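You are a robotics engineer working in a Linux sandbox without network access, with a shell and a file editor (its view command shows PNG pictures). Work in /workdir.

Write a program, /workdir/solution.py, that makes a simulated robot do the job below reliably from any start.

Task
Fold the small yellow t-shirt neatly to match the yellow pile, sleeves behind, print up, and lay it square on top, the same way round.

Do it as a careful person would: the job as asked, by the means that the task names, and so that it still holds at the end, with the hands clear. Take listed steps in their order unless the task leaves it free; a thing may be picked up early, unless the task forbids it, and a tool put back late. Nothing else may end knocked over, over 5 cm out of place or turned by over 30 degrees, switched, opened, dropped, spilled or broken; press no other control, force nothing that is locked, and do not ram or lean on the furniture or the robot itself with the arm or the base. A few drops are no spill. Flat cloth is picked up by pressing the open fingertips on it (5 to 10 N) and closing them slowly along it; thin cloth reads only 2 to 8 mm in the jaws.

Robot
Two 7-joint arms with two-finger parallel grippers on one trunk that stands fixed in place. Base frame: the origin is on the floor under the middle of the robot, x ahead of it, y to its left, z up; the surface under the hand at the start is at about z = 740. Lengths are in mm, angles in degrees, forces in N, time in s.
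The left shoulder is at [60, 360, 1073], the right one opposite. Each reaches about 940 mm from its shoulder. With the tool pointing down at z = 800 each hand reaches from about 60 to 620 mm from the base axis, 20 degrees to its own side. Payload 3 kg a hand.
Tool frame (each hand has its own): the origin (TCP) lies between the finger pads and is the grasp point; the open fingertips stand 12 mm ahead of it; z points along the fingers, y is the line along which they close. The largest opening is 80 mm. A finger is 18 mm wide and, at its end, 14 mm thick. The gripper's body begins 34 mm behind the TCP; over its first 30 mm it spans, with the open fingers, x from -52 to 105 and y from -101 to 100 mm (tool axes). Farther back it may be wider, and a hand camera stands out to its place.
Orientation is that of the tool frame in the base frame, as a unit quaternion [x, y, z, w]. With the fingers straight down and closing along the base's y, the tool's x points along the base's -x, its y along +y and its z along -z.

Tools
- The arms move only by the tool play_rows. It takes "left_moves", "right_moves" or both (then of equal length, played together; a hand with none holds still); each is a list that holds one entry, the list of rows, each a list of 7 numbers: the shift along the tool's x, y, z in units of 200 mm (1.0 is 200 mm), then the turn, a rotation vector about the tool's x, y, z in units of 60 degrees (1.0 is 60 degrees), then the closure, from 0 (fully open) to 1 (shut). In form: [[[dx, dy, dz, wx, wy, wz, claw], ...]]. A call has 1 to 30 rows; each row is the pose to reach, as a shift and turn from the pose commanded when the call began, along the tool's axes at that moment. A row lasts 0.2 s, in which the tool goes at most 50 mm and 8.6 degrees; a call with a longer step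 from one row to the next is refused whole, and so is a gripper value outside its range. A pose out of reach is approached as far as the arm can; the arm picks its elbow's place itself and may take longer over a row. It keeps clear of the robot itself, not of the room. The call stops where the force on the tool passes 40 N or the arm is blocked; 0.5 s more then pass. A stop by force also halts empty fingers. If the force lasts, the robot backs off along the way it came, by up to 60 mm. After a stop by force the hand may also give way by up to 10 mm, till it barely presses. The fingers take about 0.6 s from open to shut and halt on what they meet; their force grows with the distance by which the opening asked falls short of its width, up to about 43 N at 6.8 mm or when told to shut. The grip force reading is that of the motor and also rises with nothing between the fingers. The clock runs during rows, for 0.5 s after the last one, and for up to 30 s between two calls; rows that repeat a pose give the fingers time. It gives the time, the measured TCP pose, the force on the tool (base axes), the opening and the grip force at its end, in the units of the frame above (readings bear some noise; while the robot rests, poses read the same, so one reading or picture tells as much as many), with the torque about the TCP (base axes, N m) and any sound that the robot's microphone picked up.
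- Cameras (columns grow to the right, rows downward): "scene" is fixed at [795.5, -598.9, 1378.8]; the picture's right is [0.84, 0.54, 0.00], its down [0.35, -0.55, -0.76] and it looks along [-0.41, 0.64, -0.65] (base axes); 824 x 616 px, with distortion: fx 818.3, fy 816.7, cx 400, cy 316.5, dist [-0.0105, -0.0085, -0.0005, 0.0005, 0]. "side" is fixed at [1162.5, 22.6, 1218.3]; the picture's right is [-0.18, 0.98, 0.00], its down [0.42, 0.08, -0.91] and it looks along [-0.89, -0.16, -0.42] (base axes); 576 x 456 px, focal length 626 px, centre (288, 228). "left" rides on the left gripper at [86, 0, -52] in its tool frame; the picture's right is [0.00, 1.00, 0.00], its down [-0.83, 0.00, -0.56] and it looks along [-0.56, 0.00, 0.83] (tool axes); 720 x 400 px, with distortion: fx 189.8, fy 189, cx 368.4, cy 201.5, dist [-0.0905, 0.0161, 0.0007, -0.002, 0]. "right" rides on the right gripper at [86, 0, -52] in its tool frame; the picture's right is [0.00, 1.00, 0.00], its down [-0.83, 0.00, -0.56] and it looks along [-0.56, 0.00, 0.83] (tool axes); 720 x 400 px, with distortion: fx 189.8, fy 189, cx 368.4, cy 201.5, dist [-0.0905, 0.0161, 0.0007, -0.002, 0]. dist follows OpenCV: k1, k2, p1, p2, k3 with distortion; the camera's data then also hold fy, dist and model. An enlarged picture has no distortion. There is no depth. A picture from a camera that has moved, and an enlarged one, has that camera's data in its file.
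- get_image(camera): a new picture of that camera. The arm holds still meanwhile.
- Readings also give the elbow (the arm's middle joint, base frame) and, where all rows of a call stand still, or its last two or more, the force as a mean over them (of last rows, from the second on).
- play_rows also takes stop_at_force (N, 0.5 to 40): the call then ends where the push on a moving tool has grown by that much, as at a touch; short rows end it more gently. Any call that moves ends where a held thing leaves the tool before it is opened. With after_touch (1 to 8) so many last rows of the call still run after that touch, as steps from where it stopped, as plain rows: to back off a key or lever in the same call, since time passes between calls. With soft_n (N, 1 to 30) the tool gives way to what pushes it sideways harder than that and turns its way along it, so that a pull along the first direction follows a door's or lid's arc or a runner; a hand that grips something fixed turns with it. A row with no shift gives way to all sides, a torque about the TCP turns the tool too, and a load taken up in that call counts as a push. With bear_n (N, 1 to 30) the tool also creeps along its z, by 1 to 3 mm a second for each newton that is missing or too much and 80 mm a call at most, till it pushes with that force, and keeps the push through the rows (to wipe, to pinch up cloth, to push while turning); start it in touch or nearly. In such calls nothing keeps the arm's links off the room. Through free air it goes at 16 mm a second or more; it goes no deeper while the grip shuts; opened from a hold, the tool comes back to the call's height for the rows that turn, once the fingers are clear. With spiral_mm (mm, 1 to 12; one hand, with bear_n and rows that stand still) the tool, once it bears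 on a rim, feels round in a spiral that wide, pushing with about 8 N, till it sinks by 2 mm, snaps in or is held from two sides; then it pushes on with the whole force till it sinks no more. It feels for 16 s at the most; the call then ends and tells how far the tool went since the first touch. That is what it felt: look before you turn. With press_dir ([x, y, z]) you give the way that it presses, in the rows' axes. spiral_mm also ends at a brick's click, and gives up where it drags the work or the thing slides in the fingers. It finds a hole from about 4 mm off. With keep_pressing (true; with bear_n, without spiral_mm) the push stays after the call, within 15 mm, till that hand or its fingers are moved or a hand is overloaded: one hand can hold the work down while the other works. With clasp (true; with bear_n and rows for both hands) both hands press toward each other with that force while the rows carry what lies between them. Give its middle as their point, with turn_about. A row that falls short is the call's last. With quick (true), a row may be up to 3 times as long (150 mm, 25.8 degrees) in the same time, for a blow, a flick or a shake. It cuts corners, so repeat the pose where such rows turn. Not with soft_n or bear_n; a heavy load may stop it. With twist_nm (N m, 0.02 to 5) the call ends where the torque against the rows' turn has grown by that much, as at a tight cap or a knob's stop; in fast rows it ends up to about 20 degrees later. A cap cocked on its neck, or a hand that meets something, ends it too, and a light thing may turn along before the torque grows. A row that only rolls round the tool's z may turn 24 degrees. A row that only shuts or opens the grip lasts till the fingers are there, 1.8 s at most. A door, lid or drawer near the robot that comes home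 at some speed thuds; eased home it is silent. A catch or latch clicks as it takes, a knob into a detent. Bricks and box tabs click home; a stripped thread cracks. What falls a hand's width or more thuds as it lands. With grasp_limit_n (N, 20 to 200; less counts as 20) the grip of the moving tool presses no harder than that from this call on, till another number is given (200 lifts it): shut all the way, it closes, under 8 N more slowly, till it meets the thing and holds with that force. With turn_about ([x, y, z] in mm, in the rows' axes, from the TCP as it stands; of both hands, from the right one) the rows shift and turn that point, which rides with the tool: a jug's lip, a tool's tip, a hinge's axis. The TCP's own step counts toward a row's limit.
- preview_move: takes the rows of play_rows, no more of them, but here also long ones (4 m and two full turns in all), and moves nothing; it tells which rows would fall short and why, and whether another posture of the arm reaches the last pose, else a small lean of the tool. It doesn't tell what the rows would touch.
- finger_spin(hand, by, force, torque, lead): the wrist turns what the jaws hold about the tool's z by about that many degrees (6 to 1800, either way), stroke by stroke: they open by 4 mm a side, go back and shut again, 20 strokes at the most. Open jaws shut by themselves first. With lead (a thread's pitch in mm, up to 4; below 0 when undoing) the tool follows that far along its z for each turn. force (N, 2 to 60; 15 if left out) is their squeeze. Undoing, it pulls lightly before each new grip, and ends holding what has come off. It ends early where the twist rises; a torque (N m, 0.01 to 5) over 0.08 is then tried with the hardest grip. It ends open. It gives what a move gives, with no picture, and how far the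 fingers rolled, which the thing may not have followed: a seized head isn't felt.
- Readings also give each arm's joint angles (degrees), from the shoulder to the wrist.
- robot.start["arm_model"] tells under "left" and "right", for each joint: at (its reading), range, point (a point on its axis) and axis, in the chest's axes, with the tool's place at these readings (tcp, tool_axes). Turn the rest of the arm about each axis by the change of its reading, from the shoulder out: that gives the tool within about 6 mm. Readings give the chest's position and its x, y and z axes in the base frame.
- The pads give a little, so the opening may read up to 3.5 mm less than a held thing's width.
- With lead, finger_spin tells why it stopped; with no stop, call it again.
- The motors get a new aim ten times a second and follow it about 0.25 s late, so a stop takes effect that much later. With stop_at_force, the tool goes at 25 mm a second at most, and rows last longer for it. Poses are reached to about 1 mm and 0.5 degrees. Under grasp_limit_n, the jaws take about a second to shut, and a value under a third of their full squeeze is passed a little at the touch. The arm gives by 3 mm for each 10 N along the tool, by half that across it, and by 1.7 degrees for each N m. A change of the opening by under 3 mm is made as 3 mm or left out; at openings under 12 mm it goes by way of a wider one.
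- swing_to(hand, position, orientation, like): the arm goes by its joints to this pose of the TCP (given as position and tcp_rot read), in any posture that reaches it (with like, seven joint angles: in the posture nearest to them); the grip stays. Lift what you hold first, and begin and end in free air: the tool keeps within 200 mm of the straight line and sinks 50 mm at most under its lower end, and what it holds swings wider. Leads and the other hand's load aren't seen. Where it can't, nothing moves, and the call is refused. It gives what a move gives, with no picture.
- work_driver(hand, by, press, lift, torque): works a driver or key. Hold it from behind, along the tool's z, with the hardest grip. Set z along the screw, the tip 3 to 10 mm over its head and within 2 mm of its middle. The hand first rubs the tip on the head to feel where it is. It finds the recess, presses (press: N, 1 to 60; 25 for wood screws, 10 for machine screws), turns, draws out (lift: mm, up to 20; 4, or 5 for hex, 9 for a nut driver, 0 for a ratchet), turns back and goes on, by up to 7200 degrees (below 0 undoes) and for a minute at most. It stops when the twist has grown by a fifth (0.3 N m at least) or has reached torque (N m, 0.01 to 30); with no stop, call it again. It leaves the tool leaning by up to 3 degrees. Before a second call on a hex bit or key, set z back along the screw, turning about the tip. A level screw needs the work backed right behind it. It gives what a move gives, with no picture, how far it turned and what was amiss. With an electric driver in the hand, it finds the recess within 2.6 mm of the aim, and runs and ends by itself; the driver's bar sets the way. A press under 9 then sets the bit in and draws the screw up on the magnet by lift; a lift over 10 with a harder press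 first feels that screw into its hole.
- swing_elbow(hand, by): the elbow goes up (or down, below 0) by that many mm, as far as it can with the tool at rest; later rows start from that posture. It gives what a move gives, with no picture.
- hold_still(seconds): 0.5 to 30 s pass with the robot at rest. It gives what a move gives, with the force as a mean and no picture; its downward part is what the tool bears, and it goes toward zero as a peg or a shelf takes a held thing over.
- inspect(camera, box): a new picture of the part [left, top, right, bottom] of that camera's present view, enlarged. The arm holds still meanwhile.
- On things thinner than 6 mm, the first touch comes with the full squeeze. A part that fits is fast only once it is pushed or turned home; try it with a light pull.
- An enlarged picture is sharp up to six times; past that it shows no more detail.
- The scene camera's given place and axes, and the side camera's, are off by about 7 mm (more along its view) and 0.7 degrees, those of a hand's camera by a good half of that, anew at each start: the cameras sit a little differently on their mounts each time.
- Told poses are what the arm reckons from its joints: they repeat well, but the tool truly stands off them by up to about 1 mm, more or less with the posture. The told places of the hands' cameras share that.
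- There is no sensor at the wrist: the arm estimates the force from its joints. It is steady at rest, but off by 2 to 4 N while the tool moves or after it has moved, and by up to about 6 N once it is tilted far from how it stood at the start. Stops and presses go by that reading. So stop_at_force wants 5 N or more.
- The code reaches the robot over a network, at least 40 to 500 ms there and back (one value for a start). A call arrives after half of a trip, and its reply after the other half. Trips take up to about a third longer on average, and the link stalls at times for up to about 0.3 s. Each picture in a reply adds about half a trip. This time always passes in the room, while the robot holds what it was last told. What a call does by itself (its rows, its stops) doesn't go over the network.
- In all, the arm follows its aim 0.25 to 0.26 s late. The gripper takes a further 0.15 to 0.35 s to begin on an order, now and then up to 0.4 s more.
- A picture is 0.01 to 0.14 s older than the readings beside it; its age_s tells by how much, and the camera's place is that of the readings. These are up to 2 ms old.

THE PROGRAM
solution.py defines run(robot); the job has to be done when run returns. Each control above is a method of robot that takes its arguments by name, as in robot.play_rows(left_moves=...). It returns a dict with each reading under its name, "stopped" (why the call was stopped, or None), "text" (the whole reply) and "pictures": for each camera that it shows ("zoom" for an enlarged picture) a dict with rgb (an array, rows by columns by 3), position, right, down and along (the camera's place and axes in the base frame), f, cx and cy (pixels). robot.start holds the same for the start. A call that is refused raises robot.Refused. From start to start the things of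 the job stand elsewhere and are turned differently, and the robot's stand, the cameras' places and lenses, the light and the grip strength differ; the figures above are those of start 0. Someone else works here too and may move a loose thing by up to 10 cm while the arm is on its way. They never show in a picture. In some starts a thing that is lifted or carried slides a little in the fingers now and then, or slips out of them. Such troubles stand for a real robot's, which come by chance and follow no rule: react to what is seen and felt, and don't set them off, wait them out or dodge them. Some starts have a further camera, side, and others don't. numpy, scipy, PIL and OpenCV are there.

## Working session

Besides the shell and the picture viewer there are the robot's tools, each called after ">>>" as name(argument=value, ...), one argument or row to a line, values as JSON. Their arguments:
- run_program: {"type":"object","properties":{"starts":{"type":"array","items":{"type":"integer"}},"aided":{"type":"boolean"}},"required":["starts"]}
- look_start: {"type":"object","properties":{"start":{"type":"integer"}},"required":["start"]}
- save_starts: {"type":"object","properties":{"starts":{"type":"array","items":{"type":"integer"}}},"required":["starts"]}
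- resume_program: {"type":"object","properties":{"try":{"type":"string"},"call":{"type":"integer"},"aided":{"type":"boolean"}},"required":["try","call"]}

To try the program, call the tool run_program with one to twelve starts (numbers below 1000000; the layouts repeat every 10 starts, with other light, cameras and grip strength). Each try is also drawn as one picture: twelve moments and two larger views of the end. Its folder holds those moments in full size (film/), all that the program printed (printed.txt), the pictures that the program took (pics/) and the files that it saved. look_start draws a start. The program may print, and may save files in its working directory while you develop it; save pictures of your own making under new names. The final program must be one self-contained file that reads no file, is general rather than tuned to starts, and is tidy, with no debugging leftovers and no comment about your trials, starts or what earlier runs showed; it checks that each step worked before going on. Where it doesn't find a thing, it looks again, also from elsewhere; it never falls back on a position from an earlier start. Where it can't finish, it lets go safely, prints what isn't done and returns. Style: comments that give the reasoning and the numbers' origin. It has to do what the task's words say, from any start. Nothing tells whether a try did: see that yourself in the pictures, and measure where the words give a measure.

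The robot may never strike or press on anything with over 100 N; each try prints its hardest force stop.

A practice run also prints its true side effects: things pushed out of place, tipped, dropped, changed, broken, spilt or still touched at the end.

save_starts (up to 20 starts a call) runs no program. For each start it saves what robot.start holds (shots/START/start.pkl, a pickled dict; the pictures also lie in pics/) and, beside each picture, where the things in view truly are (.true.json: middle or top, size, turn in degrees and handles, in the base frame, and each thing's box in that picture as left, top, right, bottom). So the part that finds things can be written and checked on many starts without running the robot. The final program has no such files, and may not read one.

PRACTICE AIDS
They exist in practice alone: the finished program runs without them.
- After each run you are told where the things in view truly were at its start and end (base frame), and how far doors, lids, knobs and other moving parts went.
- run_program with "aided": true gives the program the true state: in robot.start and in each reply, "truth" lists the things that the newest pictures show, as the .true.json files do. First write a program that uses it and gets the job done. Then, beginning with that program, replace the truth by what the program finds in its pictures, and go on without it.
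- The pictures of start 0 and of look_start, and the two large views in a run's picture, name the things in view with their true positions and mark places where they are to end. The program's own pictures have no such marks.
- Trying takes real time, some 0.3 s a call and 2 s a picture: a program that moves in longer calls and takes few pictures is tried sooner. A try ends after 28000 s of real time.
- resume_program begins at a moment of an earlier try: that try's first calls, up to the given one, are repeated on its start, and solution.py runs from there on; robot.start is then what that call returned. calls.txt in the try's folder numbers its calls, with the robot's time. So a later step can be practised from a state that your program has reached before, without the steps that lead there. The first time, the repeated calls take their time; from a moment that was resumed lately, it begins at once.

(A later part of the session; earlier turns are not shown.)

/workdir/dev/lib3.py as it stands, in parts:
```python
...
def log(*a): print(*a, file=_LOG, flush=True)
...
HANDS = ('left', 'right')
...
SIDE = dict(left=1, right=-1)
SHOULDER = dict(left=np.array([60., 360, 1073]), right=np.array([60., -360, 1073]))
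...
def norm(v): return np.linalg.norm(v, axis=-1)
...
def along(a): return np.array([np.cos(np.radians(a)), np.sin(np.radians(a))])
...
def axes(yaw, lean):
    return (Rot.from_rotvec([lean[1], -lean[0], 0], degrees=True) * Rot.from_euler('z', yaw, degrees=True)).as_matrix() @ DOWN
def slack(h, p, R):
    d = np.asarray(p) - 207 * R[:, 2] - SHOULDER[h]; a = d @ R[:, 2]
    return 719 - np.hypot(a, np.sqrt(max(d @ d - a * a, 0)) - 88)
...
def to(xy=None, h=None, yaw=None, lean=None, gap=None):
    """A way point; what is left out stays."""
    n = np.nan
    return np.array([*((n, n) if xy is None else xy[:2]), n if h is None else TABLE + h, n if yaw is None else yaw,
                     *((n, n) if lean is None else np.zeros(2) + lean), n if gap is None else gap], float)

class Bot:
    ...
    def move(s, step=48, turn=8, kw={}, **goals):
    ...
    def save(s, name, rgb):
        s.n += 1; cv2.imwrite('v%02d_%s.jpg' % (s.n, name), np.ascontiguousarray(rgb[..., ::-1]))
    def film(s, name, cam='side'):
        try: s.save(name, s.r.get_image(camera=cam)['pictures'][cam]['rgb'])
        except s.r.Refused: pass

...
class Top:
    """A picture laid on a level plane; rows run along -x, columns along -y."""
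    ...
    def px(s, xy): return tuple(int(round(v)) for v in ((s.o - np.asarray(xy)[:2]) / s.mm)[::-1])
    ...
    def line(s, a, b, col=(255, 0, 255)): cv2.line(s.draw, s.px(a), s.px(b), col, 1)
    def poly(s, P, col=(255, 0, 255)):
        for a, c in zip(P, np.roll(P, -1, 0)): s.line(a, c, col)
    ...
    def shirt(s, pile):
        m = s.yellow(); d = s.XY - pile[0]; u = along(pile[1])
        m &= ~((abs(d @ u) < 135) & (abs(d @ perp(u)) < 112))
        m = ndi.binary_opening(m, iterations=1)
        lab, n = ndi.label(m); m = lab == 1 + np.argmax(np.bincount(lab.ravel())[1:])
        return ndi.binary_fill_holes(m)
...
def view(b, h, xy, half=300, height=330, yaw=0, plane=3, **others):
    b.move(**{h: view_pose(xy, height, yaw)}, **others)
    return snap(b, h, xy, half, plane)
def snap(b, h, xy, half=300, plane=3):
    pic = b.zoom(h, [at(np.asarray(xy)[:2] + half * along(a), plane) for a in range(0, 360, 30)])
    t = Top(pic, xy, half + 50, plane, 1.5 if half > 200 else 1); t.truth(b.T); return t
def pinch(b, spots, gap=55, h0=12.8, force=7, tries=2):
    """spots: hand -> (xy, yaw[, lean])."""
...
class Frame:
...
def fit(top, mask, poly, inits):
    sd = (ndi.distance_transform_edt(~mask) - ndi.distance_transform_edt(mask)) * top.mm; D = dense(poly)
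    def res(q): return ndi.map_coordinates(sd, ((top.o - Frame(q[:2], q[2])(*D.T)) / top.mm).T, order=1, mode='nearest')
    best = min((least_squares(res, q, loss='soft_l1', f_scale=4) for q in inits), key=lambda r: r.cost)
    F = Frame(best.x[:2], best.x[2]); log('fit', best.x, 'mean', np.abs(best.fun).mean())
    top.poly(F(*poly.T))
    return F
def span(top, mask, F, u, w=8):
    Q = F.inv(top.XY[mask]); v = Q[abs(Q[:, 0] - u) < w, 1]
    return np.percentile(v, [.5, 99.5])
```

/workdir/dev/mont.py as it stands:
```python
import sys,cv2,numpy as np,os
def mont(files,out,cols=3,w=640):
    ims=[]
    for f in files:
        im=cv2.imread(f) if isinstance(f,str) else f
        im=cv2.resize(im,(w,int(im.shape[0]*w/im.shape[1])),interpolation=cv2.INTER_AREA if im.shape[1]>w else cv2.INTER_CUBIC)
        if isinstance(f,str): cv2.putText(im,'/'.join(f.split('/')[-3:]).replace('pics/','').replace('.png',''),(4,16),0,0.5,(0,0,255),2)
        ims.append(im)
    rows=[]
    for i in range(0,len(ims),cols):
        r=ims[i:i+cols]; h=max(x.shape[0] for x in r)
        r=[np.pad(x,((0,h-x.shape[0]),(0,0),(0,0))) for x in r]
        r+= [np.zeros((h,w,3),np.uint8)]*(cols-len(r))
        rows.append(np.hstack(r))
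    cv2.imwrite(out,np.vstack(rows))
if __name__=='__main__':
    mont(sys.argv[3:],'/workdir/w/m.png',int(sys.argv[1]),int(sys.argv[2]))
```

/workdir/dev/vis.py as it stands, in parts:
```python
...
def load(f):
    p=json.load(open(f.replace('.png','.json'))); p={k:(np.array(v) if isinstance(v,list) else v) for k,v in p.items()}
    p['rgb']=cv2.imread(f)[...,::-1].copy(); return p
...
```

View /workdir/w/m.png

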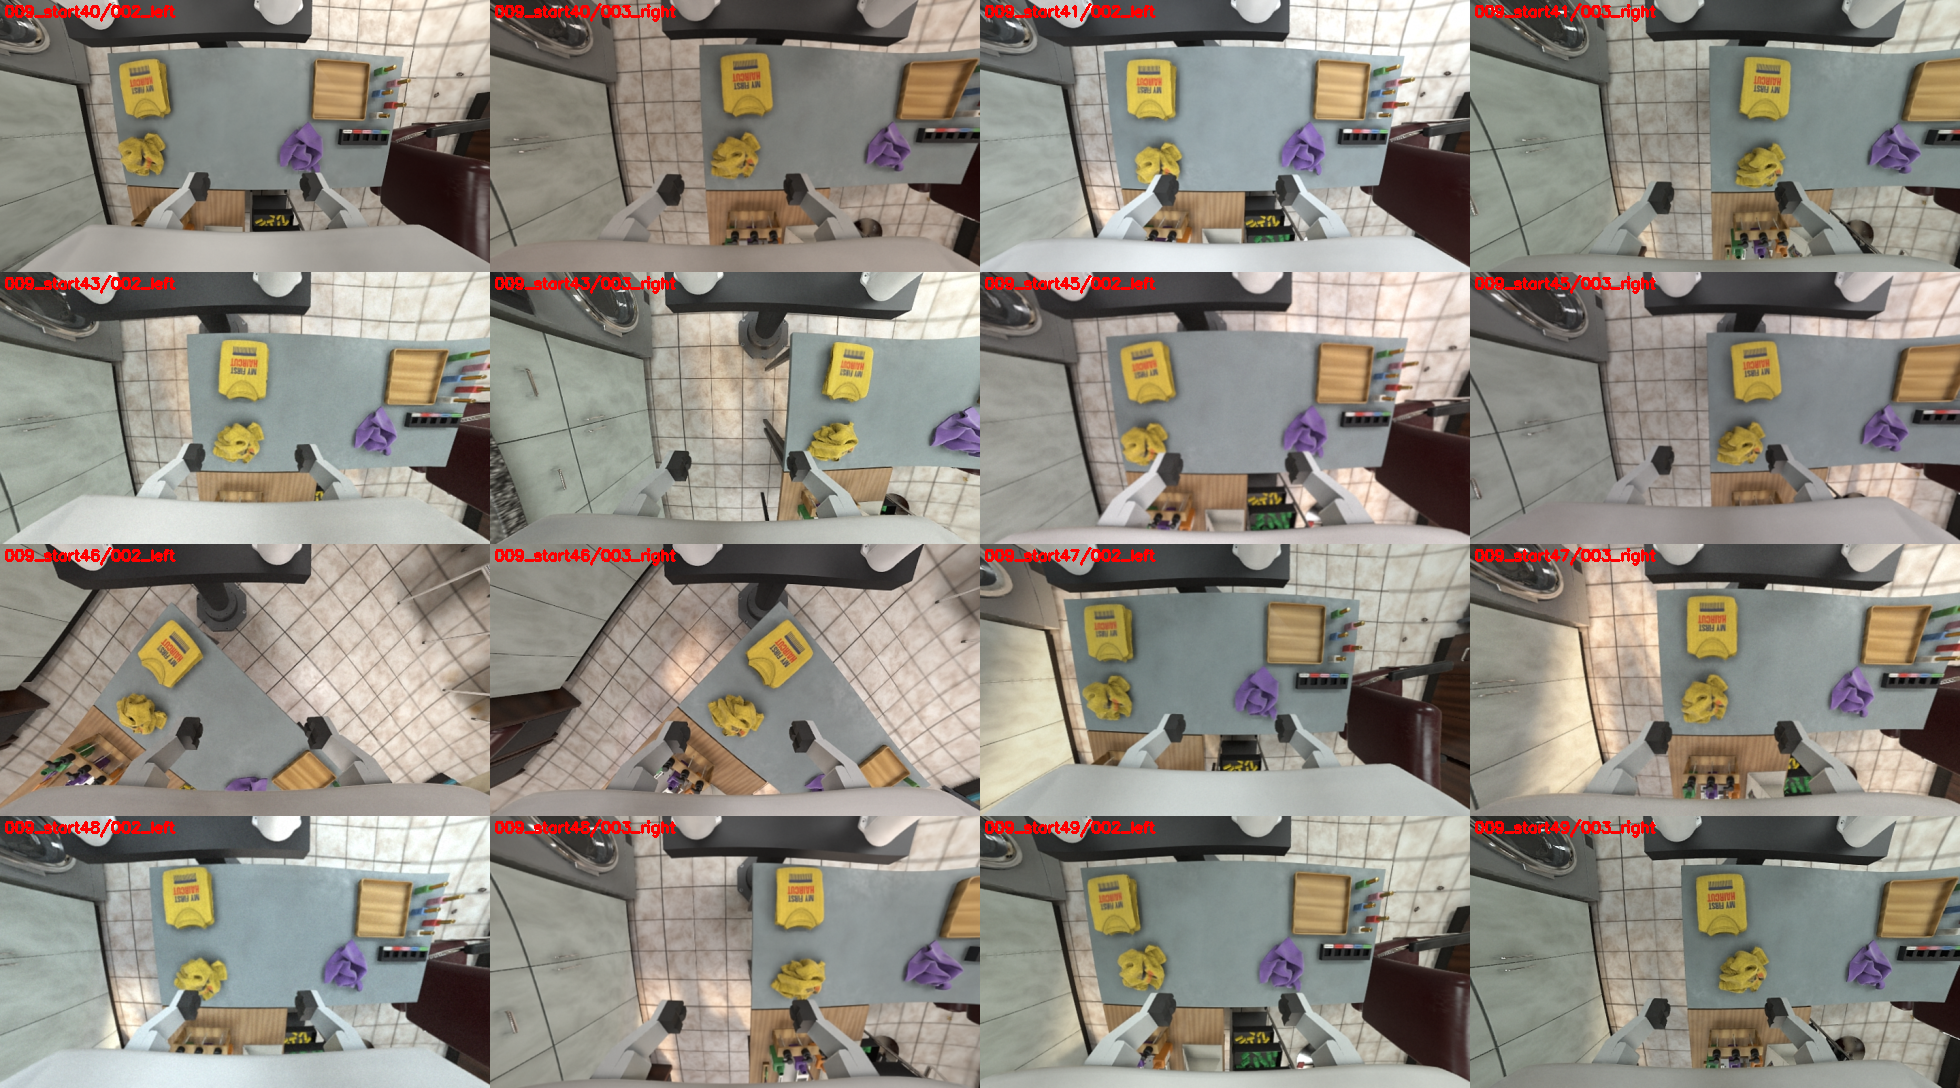

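```bash
cd /workdir; cat > dev/armfit.py <<'EOF'
import pickle,glob,collections,re,numpy as np
np.set_printoptions(precision=1,suppress=True,linewidth=200)
D=[]
for f in glob.glob('/workdir/runs/009_*/prev.pkl'): D+=pickle.load(open(f,'rb'))
SH=dict(left=np.array([60.,360,1073]),right=np.array([60.,-360,1073]))
def unit(v): return v/np.linalg.norm(v)
def skel(h,p,R):
    z=R[:,2]; f=p-207*z; d=SH[h]-f; w=f+88*unit(d-(d@z)*z)
    d=w-SH[h]; L=np.linalg.norm(d); a=(326.6**2-392.8**2+L*L)/(2*L); up=unit(np.array([0,0,1.])-d[2]*d/L/L)
    e=SH[h]+a*d/L+np.sqrt(max(326.6**2-a*a,0))*up
    return e,w,f,L
def pts(h,p,R):
    e,w,f,L=skel(h,p,R); z=R[:,2]
    lin=lambda a,b,n: a+np.linspace(0,1,n)[:,None]*(b-a)
    return dict(fore=lin(e,w,12),wrist=lin(w,f,3),hand=lin(f-40*z,p-110*z,4),body=lin(p-65*z-70*R[:,1],p-65*z+70*R[:,1],5))
X=[];Y=[];N=[]
for tag,P,r in D:
    t=r['text']
    if t.startswith('REF'): continue
    bad={}
    for m in re.finditer(r'(left|right) hand would fall short: row ([\d, ]+) \(row (\d+): ([^;]*);',t): bad[m[1]]=(int(m[3])-1,m[4])
    n=len(next(iter(P.values()))); first=min([v[0] for v in bad.values()]+[n]); why=[v[1] for v in bad.values() if v[0]==first]
    if tag=='pair':
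        for i in range(max(0,min(first,n-1)-1),min(first+1,n)):
            y=i==first
            if y and not any('other arm' in w for w in why): continue
            A=pts('left',P['left'][i][0][:3],P['left'][i][1]);B=pts('right',P['right'][i][0][:3],P['right'][i][1])
            X.append({(a,b):np.linalg.norm(A[a][:,None]-B[b][None],axis=-1).min() for a in A for b in B});Y.append(y)
    for h in P:
        for i in range(max(0,min(first,n-1)-1),min(first+1,n)):
            w=bad[h][1] if h in bad and bad[h][0]==i else 'ok'
            if i==first and w=='ok' or 'other arm' in w: continue
            q,R=P[h][i]; e,wr,f,L=skel(h,q[:3],R); N.append((w,L,h,q,wr,f,R))
Y=np.array(Y); keys=list(X[0]); M=np.array([[x[k] for k in keys] for x in X])
print(len(Y),Y.sum())
for j,k in enumerate(keys): print(k,np.percentile(M[~Y,j],[0,.3,1,3]))
names=['fore','wrist','hand','body']
from scipy.optimize import differential_evolution
def cl(r): return (M-np.array([r[names.index(a)]+r[names.index(b)] for a,b in keys])).min(1)
o=differential_evolution(lambda r:np.logaddexp(0,cl(r)*np.where(Y,1,-1)/5).clip(0,5).sum(),[(20,110)]*4,seed=0); print(o.x,o.fun)
c=cl(o.x)
for lo in range(-40,70,10): m=(c>=lo)&(c<lo+10); print(lo,m.sum(),Y[m].sum())
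print((c>=70).sum(),Y[c>=70].sum())
for lo in range(120,420,20):
    s=[re.sub(r' at its end.*|the arm ','',n[0]) for n in N if lo<=n[1]<lo+20]; print(lo,dict(collections.Counter(s)))
for n in N:
    if n[0]!='ok' and n[1]>240: print(n[0][:30],round(n[1]),n[2],n[3].round(),n[4].round())
EOF
python3 dev/armfit.py | cut -c1-200 | head -120
```

```text
2660 154
('fore', 'fore') [148.8 177.8 198.7 225.2]
('fore', 'wrist') [ 74.7 110.8 126.3 156.2]
('fore', 'hand') [ 73.  103.7 122.6 152.6]
('fore', 'body') [101.1 149.8 169.4 190.9]
('wrist', 'fore') [ 72.9 136.6 160.2 181.1]
('wrist', 'wrist') [ 74.7 114.9 136.9 157.5]
('wrist', 'hand') [ 74.9 117.1 137.9 159.5]
('wrist', 'body') [129.4 168.5 184.1 196.7]
('hand', 'fore') [ 64.7 132.2 154.7 179.8]
('hand', 'wrist') [ 91.8 135.3 149.2 164.7]
('hand', 'hand') [ 93.4 132.3 143.6 157. ]
('hand', 'body') [127.5 136.4 145.9 159.3]
('body', 'fore') [103.7 143.2 167.2 201.1]
('body', 'wrist') [103.7 145.  180.2 200.3]
('body', 'hand') [114.7 136.8 145.7 159.2]
('body', 'body') [119.3 128.5 136.3 149.2]
[20.  69.6 54.2 65.3] 308.1880774457405
-40 16 13
-30 26 20
-20 28 23
-10 35 17
0 53 16
10 80 11
20 121 10
30 115 6
40 139 6
50 100 2
60 77 0
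1838 2
120 {'joint 2, 4': 20, "would meet the robot's body": 27, 'joint 4': 11, 'ok': 2}
140 {'joint 2, 4': 50, "would meet the robot's body": 47, 'ok': 12, 'joint 4': 34, 'joint 4, 6': 1}
160 {'ok': 160, 'joint 2, 4': 35, 'joint 4': 26, "would meet the robot's body": 63}
180 {'ok': 311, 'joint 1, 7': 1, "would meet the robot's body": 2, 'joint 2, 4': 1}
200 {'ok': 299, 'joint 7': 1}
220 {'ok': 241, 'joint 2': 1, 'joint 2, 4': 1}
240 {'ok': 241}
260 {'ok': 266, 'joint 2': 1}
280 {'ok': 248}
300 {'ok': 229}
320 {'ok': 227}
340 {'ok': 210}
360 {'ok': 195}
380 {'ok': 202}
400 {'ok': 209}
joint 2 at its end (1 is at th 729 right [828.  98. 755. 144.  -3.   2.   0.] [632.  -8. 789.]
the arm is stretched 748 left [ 825. -226.  974. -209.   -2.    1.    0.] [ 654.  -94. 1036.]
the arm is stretched 729 right [771. 253. 906. 183.  -7.  -0.   0.] [606. 108. 956.]
the arm is stretched 737 right [854. 150. 927. 177. -17.   1.   0.] [ 685.   25. 1008.]
the arm is stretched 739 right [671. 313. 755. 207.  -0.  -0.   0.] [525. 152. 814.]
the arm is stretched 750 right [ 770.  259. 1164.  196.  -14.   -4.    0.] [ 619.  110. 1242.]
the arm is stretched 754 right [729. 276. 755. 179.  -6.   0.   0.] [565. 129. 801.]
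the arm is stretched 761 right [814. 187. 755. 179.  -7.   0.   0.] [633.  62. 805.]
the arm is stretched 739 right [882.  25. 755. 195. -12.  -3.   0.] [701. -62. 857.]
the arm is stretched 736 left [ 732. -260.  779. -200.  -13.    5.    0.] [ 578. -116.  855.]
the arm is stretched 775 right [856. 154. 755. 151.  -9.   5.   0.] [668.  43. 810.]
the arm is stretched 777 right [863. 146. 755. 189. -15.  -2.   0.] [687.  32. 836.]
joint 2 at its end (1 is at th 722 right [774. 167. 755. 135.  -6.   6.   0.] [585.  53. 800.]
joint 2 at its end (1 is at th 261 right [ 147. -328. 1137.  -19.    7.   -3.    0.] [  38. -345. 1332.]
the arm is stretched 784 right [796. 252. 755. 183. -15.  -1.   0.] [634. 115. 830.]
the arm is stretched 748 right [864.  89. 760. 191. -14.  -3.   0.] [681. -15. 840.]
the arm is stretched 753 left [ 933.   62.  755. -175.   -4.   -0.    0.] [723. 131. 798.]
joint 2 at its end (1 is at th 806 right [840. 230. 755. 197.  -3.  -1.   0.] [663.  98. 796.]
joint 2 at its end (1 is at th 725 right [819. 114. 755. 185.  -6.  -1.   0.] [640.   2. 833.]
the arm is stretched 729 right [790. 166. 755. 134. -10.  11.   0.] [616.  43. 828.]
the arm is stretched 745 left [ 779. -206.  755. -207.  -12.    6.    0.] [620. -79. 852.]
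the arm is stretched 783 right [861. 161. 755. 205. -14.  -6.   0.] [687.  47. 839.]
the arm is stretched 733 right [ 762.  252. 1055.  198.  -13.   -4.    0.] [ 616.  110. 1153.]
the arm is stretched 768 left [ 847. -153.  755. -175.  -17.   -1.    0.] [674. -35. 837.]
the arm is stretched 729 right [882.  93. 903. 203.  -4.  -2.   0.] [689. -14. 950.]
joint 2 at its end (1 is at th 722 right [730. 225. 755. 126. -11.  15.   0.] [553. 102. 820.]
the arm is stretched 760 right [735. 282. 755. 182. -20.  -1.   0.] [590. 134. 842.]
the arm is stretched 758 right [804. 208. 777. 194.  -8.  -2.   0.] [630.  78. 834.]
the arm is stretched 729 right [685. 292. 796. 196. -19.  -5.   0.] [563. 143. 912.]
the arm is stretched 760 right [829. 165. 755. 192.  -9.  -2.   0.] [650.  45. 818.]
the arm is stretched 744 right [888.  50. 805. 198. -15.  -5.   0.] [713. -40. 913.]
the arm is stretched 725 right [ 909.   19. 1083.  185.  -14.   -1.    0.] [ 720.  -75. 1161.]
the arm is stretched 740 left [ 831. -133.  771. -187.  -11.    1.    0.] [659. -19. 860.]
the arm is stretched 728 right [ 843.  131. 1077.  188.  -14.   -2.    0.] [ 677.   14. 1173.]
the arm is stretched 732 right [719. 257. 755. 194.  -5.  -1.   0.] [563. 111. 828.]
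the arm is stretched 763 right [864. 166. 874. 193. -18.  -4.   0.] [697.  47. 965.]
the arm is stretched 747 left [ 906.   10.  755. -174.  -20.   -2.    0.] [722.  95. 852.]
the arm is stretched 723 right [ 875.  101. 1057.  174.  -12.    1.    0.] [ 693.  -14. 1123.]
joint 2 at its end (1 is at th 735 left [ 804. -148.  755. -168.   -3.   -1.    0.] [617. -28. 792.]
the arm is stretched 736 left [ 846. -152. 1086. -182.  -12.    0.    0.] [ 677.  -28. 1170.]
the arm is stretched 766 right [784. 227. 755. 212.  -0.  -0.   0.] [610.  87. 784.]
the arm is stretched 725 right [ 765.  193. 1189.  187.  -14.   -2.    0.] [ 616.   54. 1284.]
the arm is stretched 758 right [728. 287. 755. 192. -12.  -3.   0.] [574. 139. 824.]
the arm is stretched 731 left [ 838. -153. 1183. -201.   -6.    2.    0.] [ 656.  -30. 1234.]
the arm is stretched 760 left [ 937.   49.  755. -164.  -19.   -5.    0.] [746. 125. 846.]
the arm is stretched 725 right [ 796.  205. 1155.  158.  -15.    6.    0.] [ 638.   55. 1211.]
joint 2 at its end (1 is at th 738 right [707. 267. 755. 125.  -0.   0.   0.] [546. 112. 782.]
the arm is stretched 824 right [879. 220. 783. 199. -19.  -6.   0.] [718.  98. 882.]
the arm is stretched 743 right [777. 190. 755. 206. -19.  -9.   0.] [634.  71. 881.]
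the arm is stretched 772 right [825. 192. 755. 186. -20.  -2.   0.] [664.  66. 848.]
joint 2 at its end (1 is at th 723 right [813. 109. 755. 141.  -2.   2.   0.] [619.  -0. 788.]
the arm is stretched 740 left [ 832. -122.  755. -196.  -16.    4.    0.] [657. -10. 843.]
the arm is stretched 737 right [ 830.  199. 1148.  194.   -1.   -0.    0.] [ 651.   68. 1180.]
the arm is stretched 753 right [838. 138. 755. 186.  -9.  -1.   0.] [663.  24. 839.]
the arm is stretched 729 left [ 838.  -90.  755. -155.  -11.   -5.    0.] [647.  12. 818.]
the arm is stretched 753 left [ 803. -182.  755. -173.   -2.   -0.    0.] [621. -54. 789.]
the arm is stretched 735 right [784. 179. 755. 153.  -6.   3.   0.] [600.  57. 800.]
the arm is stretched 764 left [ 793. -289.  930. -203.   -2.    1.    0.] [ 626. -142.  966.]
the arm is stretched 736 left [ 841. -158. 1058. -197.  -17.    5.    0.] [ 676.  -37. 1149.]
the arm is stretched 738 right [649. 329. 755. 202. -20.  -8.   0.] [525. 170. 855.]
the arm is stretched 772 left [ 893. -166.  976. -198.  -11.    4.    0.] [ 715.  -49. 1046.]
the arm is stretched 806 right [855. 243. 815. 171. -14.   2.   0.] [688. 110. 884.]
the arm is stretched 732 right [812. 163. 796. 159.  -9.   4.   0.] [640.  39. 872.]
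```

```bash
cd /workdir; python3 - <<'EOF'
s=open('dev/lib3.py').read()
old=s[s.index('def slack('):s.index('def to(')]
new='''def wrist(h, p, R):
    z = R[:, 2]; f = np.asarray(p) - 207 * z; d = SHOULDER[h] - f
    return f + 88 * unit(d - (d @ z) * z)
def stretch(h, p, R): return norm(wrist(h, p, R) - SHOULDER[h])
def reaching(h, p, yaw, lean):
    out = unit((p - SHOULDER[h])[:2]); sign = 1 if stretch(h, p, axes(yaw, lean)) > 450 else -1
    for a in range(0, 61):
        if 207 <= stretch(h, p, axes(yaw, lean + sign * a * out)) <= 707: break
    return lean + sign * a * out
'''
open('dev/lib3.py','w').write(s.replace(old,new))
EOF
cat > dev/e6.py <<'EOF'
def run(robot):
    b = Bot(robot); pile = (np.array([375., -236]), -1.); PF = Frame(*pile)
    mid = np.array([530., 75]); t = snap(b, 'left', mid, 290); m = t.shirt(pile)
    F = Frame((500, 266), -92)
    U = dict(left=45, right=368)
    edge = {h: span(t, m, F, u)[1] for h, u in U.items()}; log(edge)
    yaw = dict(left=-92, right=88)
    pinch(b, {h: (F(U[h], edge[h] - 6), yaw[h]) for h in HANDS}, 50, 13.5)
    S = Frame(np.array([500., 55]) + 215 * along(70), -110); d = -S.v
    G = {}
    for h in HANDS:
        W = dict(left=186, right=170)[h]; P = lambda s: S(U[h], W / 2 - s)
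        G[h] = [to(F(U[h], edge[h] - 120), 300), to(P(170), 350, yaw[h] - 18), to(P(120), 300), to(P(-105), 140), to(P(0), 165), to(P(90), 100, lean=-10 * d), to(P(130), 48), to(P(W - 20), 38, lean=-20 * d),
                to(gap=40), to(P(W + 20), 38), to(P(W + 20), 120, lean=0)]
    b.move(step=30, **G)
    park = to((450, -330), 330, 0, 0)
    t = view(b, 'left', (500, 75), 250, 400, right=park); m = t.shirt(pile)
    STRIP = np.array([(0, 0), (-13, 48), (-3, 55), (8, 92), (390, 85), (390, -85), (8, -92), (-3, -55), (-13, -48)], float)
    F = fit(t, m, STRIP, [(*S.o, S.a)]); t.poly(S(*STRIP.T), (0, 255, 255)); b.save('strip', t.draw); b.film('side')
    uf = 208; lo, hi = span(t, m, F, uf); log('width', hi - lo)
    sp = dict(left=(F(uf, lo + 20), F.a + 90, 14 * F.v), right=(F(uf, hi - 20), F.a + 270, -14 * F.v))
    b.move(left=to(sp['left'][0] + [-30, 150], 200, sp['left'][1], sp['left'][2]), right=to(sp['right'][0] + [60, -200], 200, sp['right'][1], sp['right'][2]))
    pinch(b, sp, 50, 16)
    half = (hi - lo) / 2 - 20; c0 = F(uf, (lo + hi) / 2); a0 = (F.a + 270) % 360; a1 = PF.a + 90
    G = {h: [] for h in HANDS}
    def add(c, a, hh, gap=None):
        for h in HANDS: G[h].append(to(c + SIDE[h] * half * along(a), hh, sp[h][1] + a - a0, -14 * SIDE[h] * along(a), gap))
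    add(c0, a0, 130); add(c0, a0 - 15, 270); c1 = PF(130, 0)
    for k in (.25, .5, .75, 1): add(c0 + k * (c1 - c0), a0 - 15 + k * (a1 - a0 + 15), 295)
    b.move(step=35, **G); b.film('side'); b.film('scene', 'scene'); G = {h: [] for h in HANDS}
    for u, hh in [(135, 275), (110, 243), (0, 140), (-95, 78)]: add(PF(u, 0), a1, hh)
    add(PF(-95, 0), a1, 74); add(PF(-95, 0), a1, 74, 45); add(PF(-115, 0), a1, 74); add(PF(-115, 0), a1, 160)
    b.move(step=22, **G)
    t = view(b, 'right', pile[0], 170, 330, plane=65, left=to((450, 330), 330, 0, 0)); b.save('end', t.draw); b.film('side'); b.film('scene', 'scene')
EOF
cat dev/lib3.py dev/e6.py > solution.py; python3 -c "import ast;ast.parse(open('solution.py').read())"
```

```text
(no output)
```

>>> resume_program(
  try="007_start37",
  call=24,
  aided=true,
)

```text
start 37: the program ran to its end; ended at 169 s after 19 calls; force stops 0; side effects: none; picture: runs/010_start37/film.png
truly, at the start (base frame, mm): small yellow t-shirt middle [659.0, -272.0, 770.0], its own corners (two of the hem, then the upper outer ends) [[629.0, -295.0, 747.0], [656.0, -291.0, 741.0], [735.0, -342.0, 741.0], [609.0, -181.0, 741.0]], the middle of its top edge [695.0, -237.0, 741.0], 21% lying open; folded yellow t-shirt middle [375.0, -236.0, 771.0], turned -91.0 degrees; folded yellow t-shirt middle [385.0, -234.0, 750.0], turned -93.0 degrees
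truly, at the end (base frame, mm): small yellow t-shirt middle [354.0, -235.0, 794.0], its own corners (two of the hem, then the upper outer ends) [[410.0, -188.0, 799.0], [414.0, -335.0, 780.0], [409.0, -251.0, 796.0], [415.0, -239.0, 787.0]], the middle of its top edge [477.0, -247.0, 783.0], 34% lying open; folded yellow t-shirt middle [375.0, -236.0, 771.0], turned -91.0 degrees; folded yellow t-shirt middle [385.0, -234.0, 750.0], turned -93.0 degrees; purple towel middle [644.0, 378.0, 761.0], its own corners [[745.0, 456.0, 746.0], [662.0, 373.0, 742.0], [704.0, 287.0, 743.0], [509.0, 394.0, 743.0]], 29% lying open; bamboo towel tray middle [380.0, 520.0, 751.0], turned -90.0 degrees
```

```bash
cd /workdir; cut -c1-330 runs/010_start37/log.txt; python3 dev/mont.py 3 600 runs/010_start37/v*.jpg
```

```text
   truth [[463.0, -125.0, 761.0], [364.0, -134.0, 745.0], [324.0, 207.0, 755.0], [497.0, 158.0, 766.0]] [507.0, 266.0, 742.0] open 0.6 top 772.0 {'centre': [459.0, 79.0, 747.0]}
{'left': np.float64(75.9257176476748), 'right': np.float64(48.23492564261781)}
t=115.4 (+4.6, 16 rows) real 12 L [569.4 216.6 756.3] w50.1 F[ 0.3  1.7 10. ] R [ 530.4 -103.6  756.1] w49.9 F[-0.9  0.4  5.2]
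t=118.3 (+2.9, 4 rows) real 29 L [568.7 217.  767.5] w5.2 F[1.7 1.  0.5] R [ 529.4 -104.4  767.9] w4.9 F[-0.2  1.  -2.4]
t=125.2 (+6.9, 30 rows) real 63 L [646.4 182.6 904.3] w5.2 F[1.8 1.2 0.8] R [ 528.5 -119.2  904.5] w4.9 F[-0.8 -0.7 -2.5]
t=130.1 (+4.9, 15 rows) real 36 L [452.4 252.5 859.4] w40.0 F[0.2 0.5 1.3] R [349.9 -53.2 859.1] w39.8 F[-2.  -0.1 -1.9]
t=133.9 (+3.8, 15 rows) real 4 L [ 525.9   74.4 1056.9] w77.5 F[1.6 1.7 2. ] R [ 449.2 -330.3 1070. ] w39.8 F[-1.8 -0.1 -0.9]
   truth [[400.0, -106.0, 742.0], [508.0, -155.0, 750.0], [507.0, 179.0, 745.0], [582.0, 175.0, 745.0]] [552.0, 265.0, 742.0] open 0.53 top 769.0 {'centre': [507.0, 81.0, 749.0]}
fit [ 563.5  252.7 -108.2] mean 7.395960008344674
width 182.63371616251257
t=140.1 (+6.2, 21 rows) real 5 L [407.1 224.8 939. ] w77.5 F[-0.6  0.7  1. ] R [ 632.2 -169.3  940.2] w39.8 F[ 0.6 -0.1 -2.7]
t=143.0 (+2.9, 10 rows) real 10 L [438.2  73.5 758.1] w49.5 F[-1.4  0.4  8. ] R [573.6  30.4 757.5] w49.7 F[-2.   0.3  2.2]
t=150.1 (+7.1, 5 rows) real 65 L [437.3  73.6 771. ] w5.5 F[-0.6  0.8  0.4] R [572.8  30.5 770.3] w6.4 F[ 0.2 -0.7 -4.7]
t=155.8 (+5.7, 20 rows) real 53 L [ 507.2 -167.1 1036.3] w5.3 F[0.8 1.5 0.1] R [ 503.6 -310.  1035. ] w6.2 F[-0.1 -0.7 -2.4]
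t=163.7 (+7.9, 23 rows) real 75 L [ 262.9 -164.3  900.6] w45.2 F[0.7 1.2 1.3] R [ 258.8 -305.6  899.5] w45.0 F[ 0.7  1.6 -5.3]
t=167.2 (+3.5, 12 rows) real 5 R [ 401.2 -236.5  986.3] w79.8 F[-0.1 -0.6 -4.1] L [ 448.9  329.8 1069. ] w45.2 F[-0.1 -0.6  0.8]
   truth [[410.0, -188.0, 799.0], [414.0, -335.0, 780.0], [409.0, -251.0, 796.0], [415.0, -239.0, 787.0]] [477.0, -247.0, 783.0] open 0.34 top 818.0 {'centre': [354.0, -235.0, 794.0]}
```

View /workdir/w/m.png

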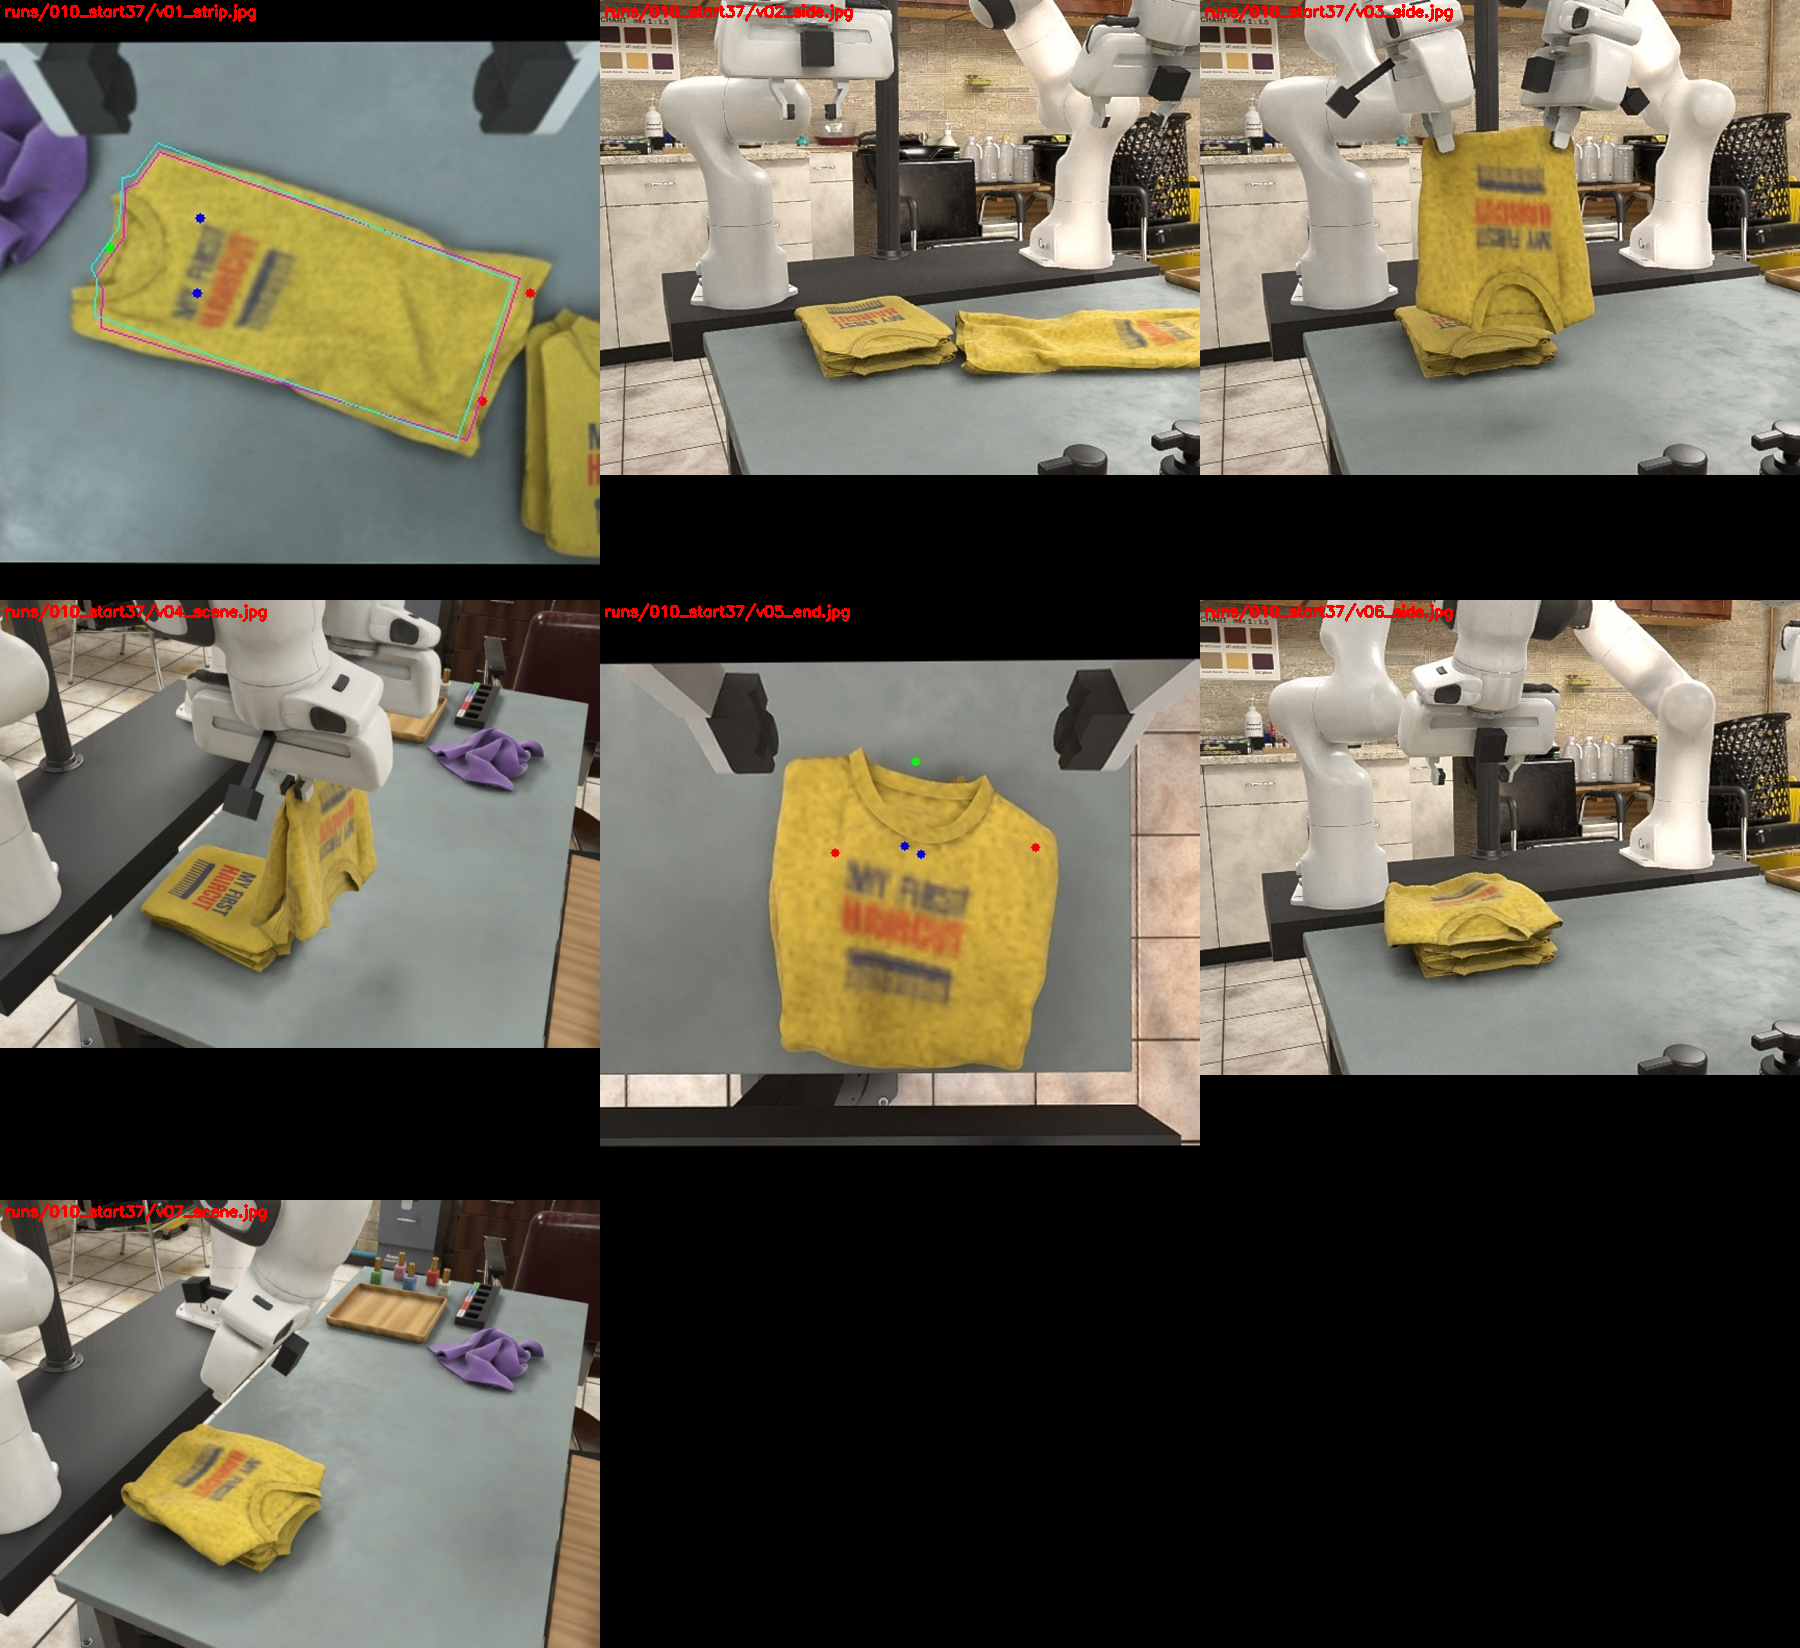

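```bash
cd /workdir; cat dev/vis.py | head -30; cat runs/009_start47/pics/006_zoom.json; cat > dev/t1.py <<'EOF'
import sys,os; sys.path.insert(0,'/workdir/dev'); os.chdir('/workdir/w')
from lib3 import *
import json
def load(f):
    d=json.load(open(f.replace('.png','.json'))); d={k:(np.array(v) if isinstance(v,list) else v) for k,v in d.items()}
    d['rgb']=cv2.imread(f)[...,::-1].copy(); return d
ims=[]
for f,c,half,h,a in [('/workdir/runs/007_start37/pics/029_zoom.png',(510,70),280,3,0),('/workdir/runs/007_start7/pics/029_zoom.png',(510,70),280,3,0),('/workdir/runs/007_start27/pics/029_zoom.png',(510,70),280,3,0),('/workdir/runs/009_start47/pics/006_zoom.png',(375,-236),140,40,0)]:
    t=Top(load(f),c,half,h,half/400)
    im=t.draw
    for x in range(-400,900,50):
        t.line((x,-900),(x,900),(0,0,0) if x%100 else (255,0,0)); t.line((-900,x),(900,x),(0,0,0) if x%100 else (255,0,0))
        cv2.putText(im,str(x),(2,t.px((x,0))[1]),0,.4,(255,255,255)); cv2.putText(im,str(x),(t.px((0,x))[0],12),0,.4,(255,255,255))
    ims.append(im[...,::-1])
cv2.imwrite('/workdir/w/m.png',np.vstack([np.hstack(ims[:2]),np.hstack(ims[2:])]))
EOF
python3 dev/t1.py
```

```text
import numpy as np,cv2,json,pickle
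def load(f):
    p=json.load(open(f.replace('.png','.json'))); p={k:(np.array(v) if isinstance(v,list) else v) for k,v in p.items()}
    p['rgb']=cv2.imread(f)[...,::-1].copy(); return p
def project(p,X):
    d=np.asarray(X,float)-p['position']; z=d@p['along']; zz=np.maximum(z,1e-3)
    x=d@p['right']/zz; y=d@p['down']/zz
    ok=z>1
    if p.get('dist') is not None:
        k1,k2,p1,p2,k3=p['dist']; r2=x*x+y*y; ok=ok&(r2<6); g=1+r2*(k1+r2*(k2+r2*k3))
        x,y=x*g+2*p1*x*y+p2*(r2+2*x*x),y*g+p1*(r2+2*y*y)+2*p2*x*y
    return np.where(ok[...,None],np.stack([p['f']*x+p['cx'],p.get('fy',p['f'])*y+p['cy']],-1),-1e4)
def ortho(p,z=740,x0=150,x1=900,y0=-600,y1=1000,s=2):
    X,Y=np.meshgrid(np.arange(x1,x0,-s),np.arange(y1,y0,-s),indexing='ij')
    uv=project(p,np.stack([X,Y,np.full(X.shape,z)],-1)).astype(np.float32)
    return cv2.remap(p['rgb'],uv[...,0]-.5,uv[...,1]-.5,cv2.INTER_LINEAR)
{"position": [345.4, -235.8, 1100.3], "right": [-0.0024, 1.0, 0.0017], "down": [0.9871, 0.0021, 0.1603], "along": [0.1603, 0.002, -0.9871], "f": 300.9, "cx": 360.1, "cy": 242.5, "age_s": 0.044}
```

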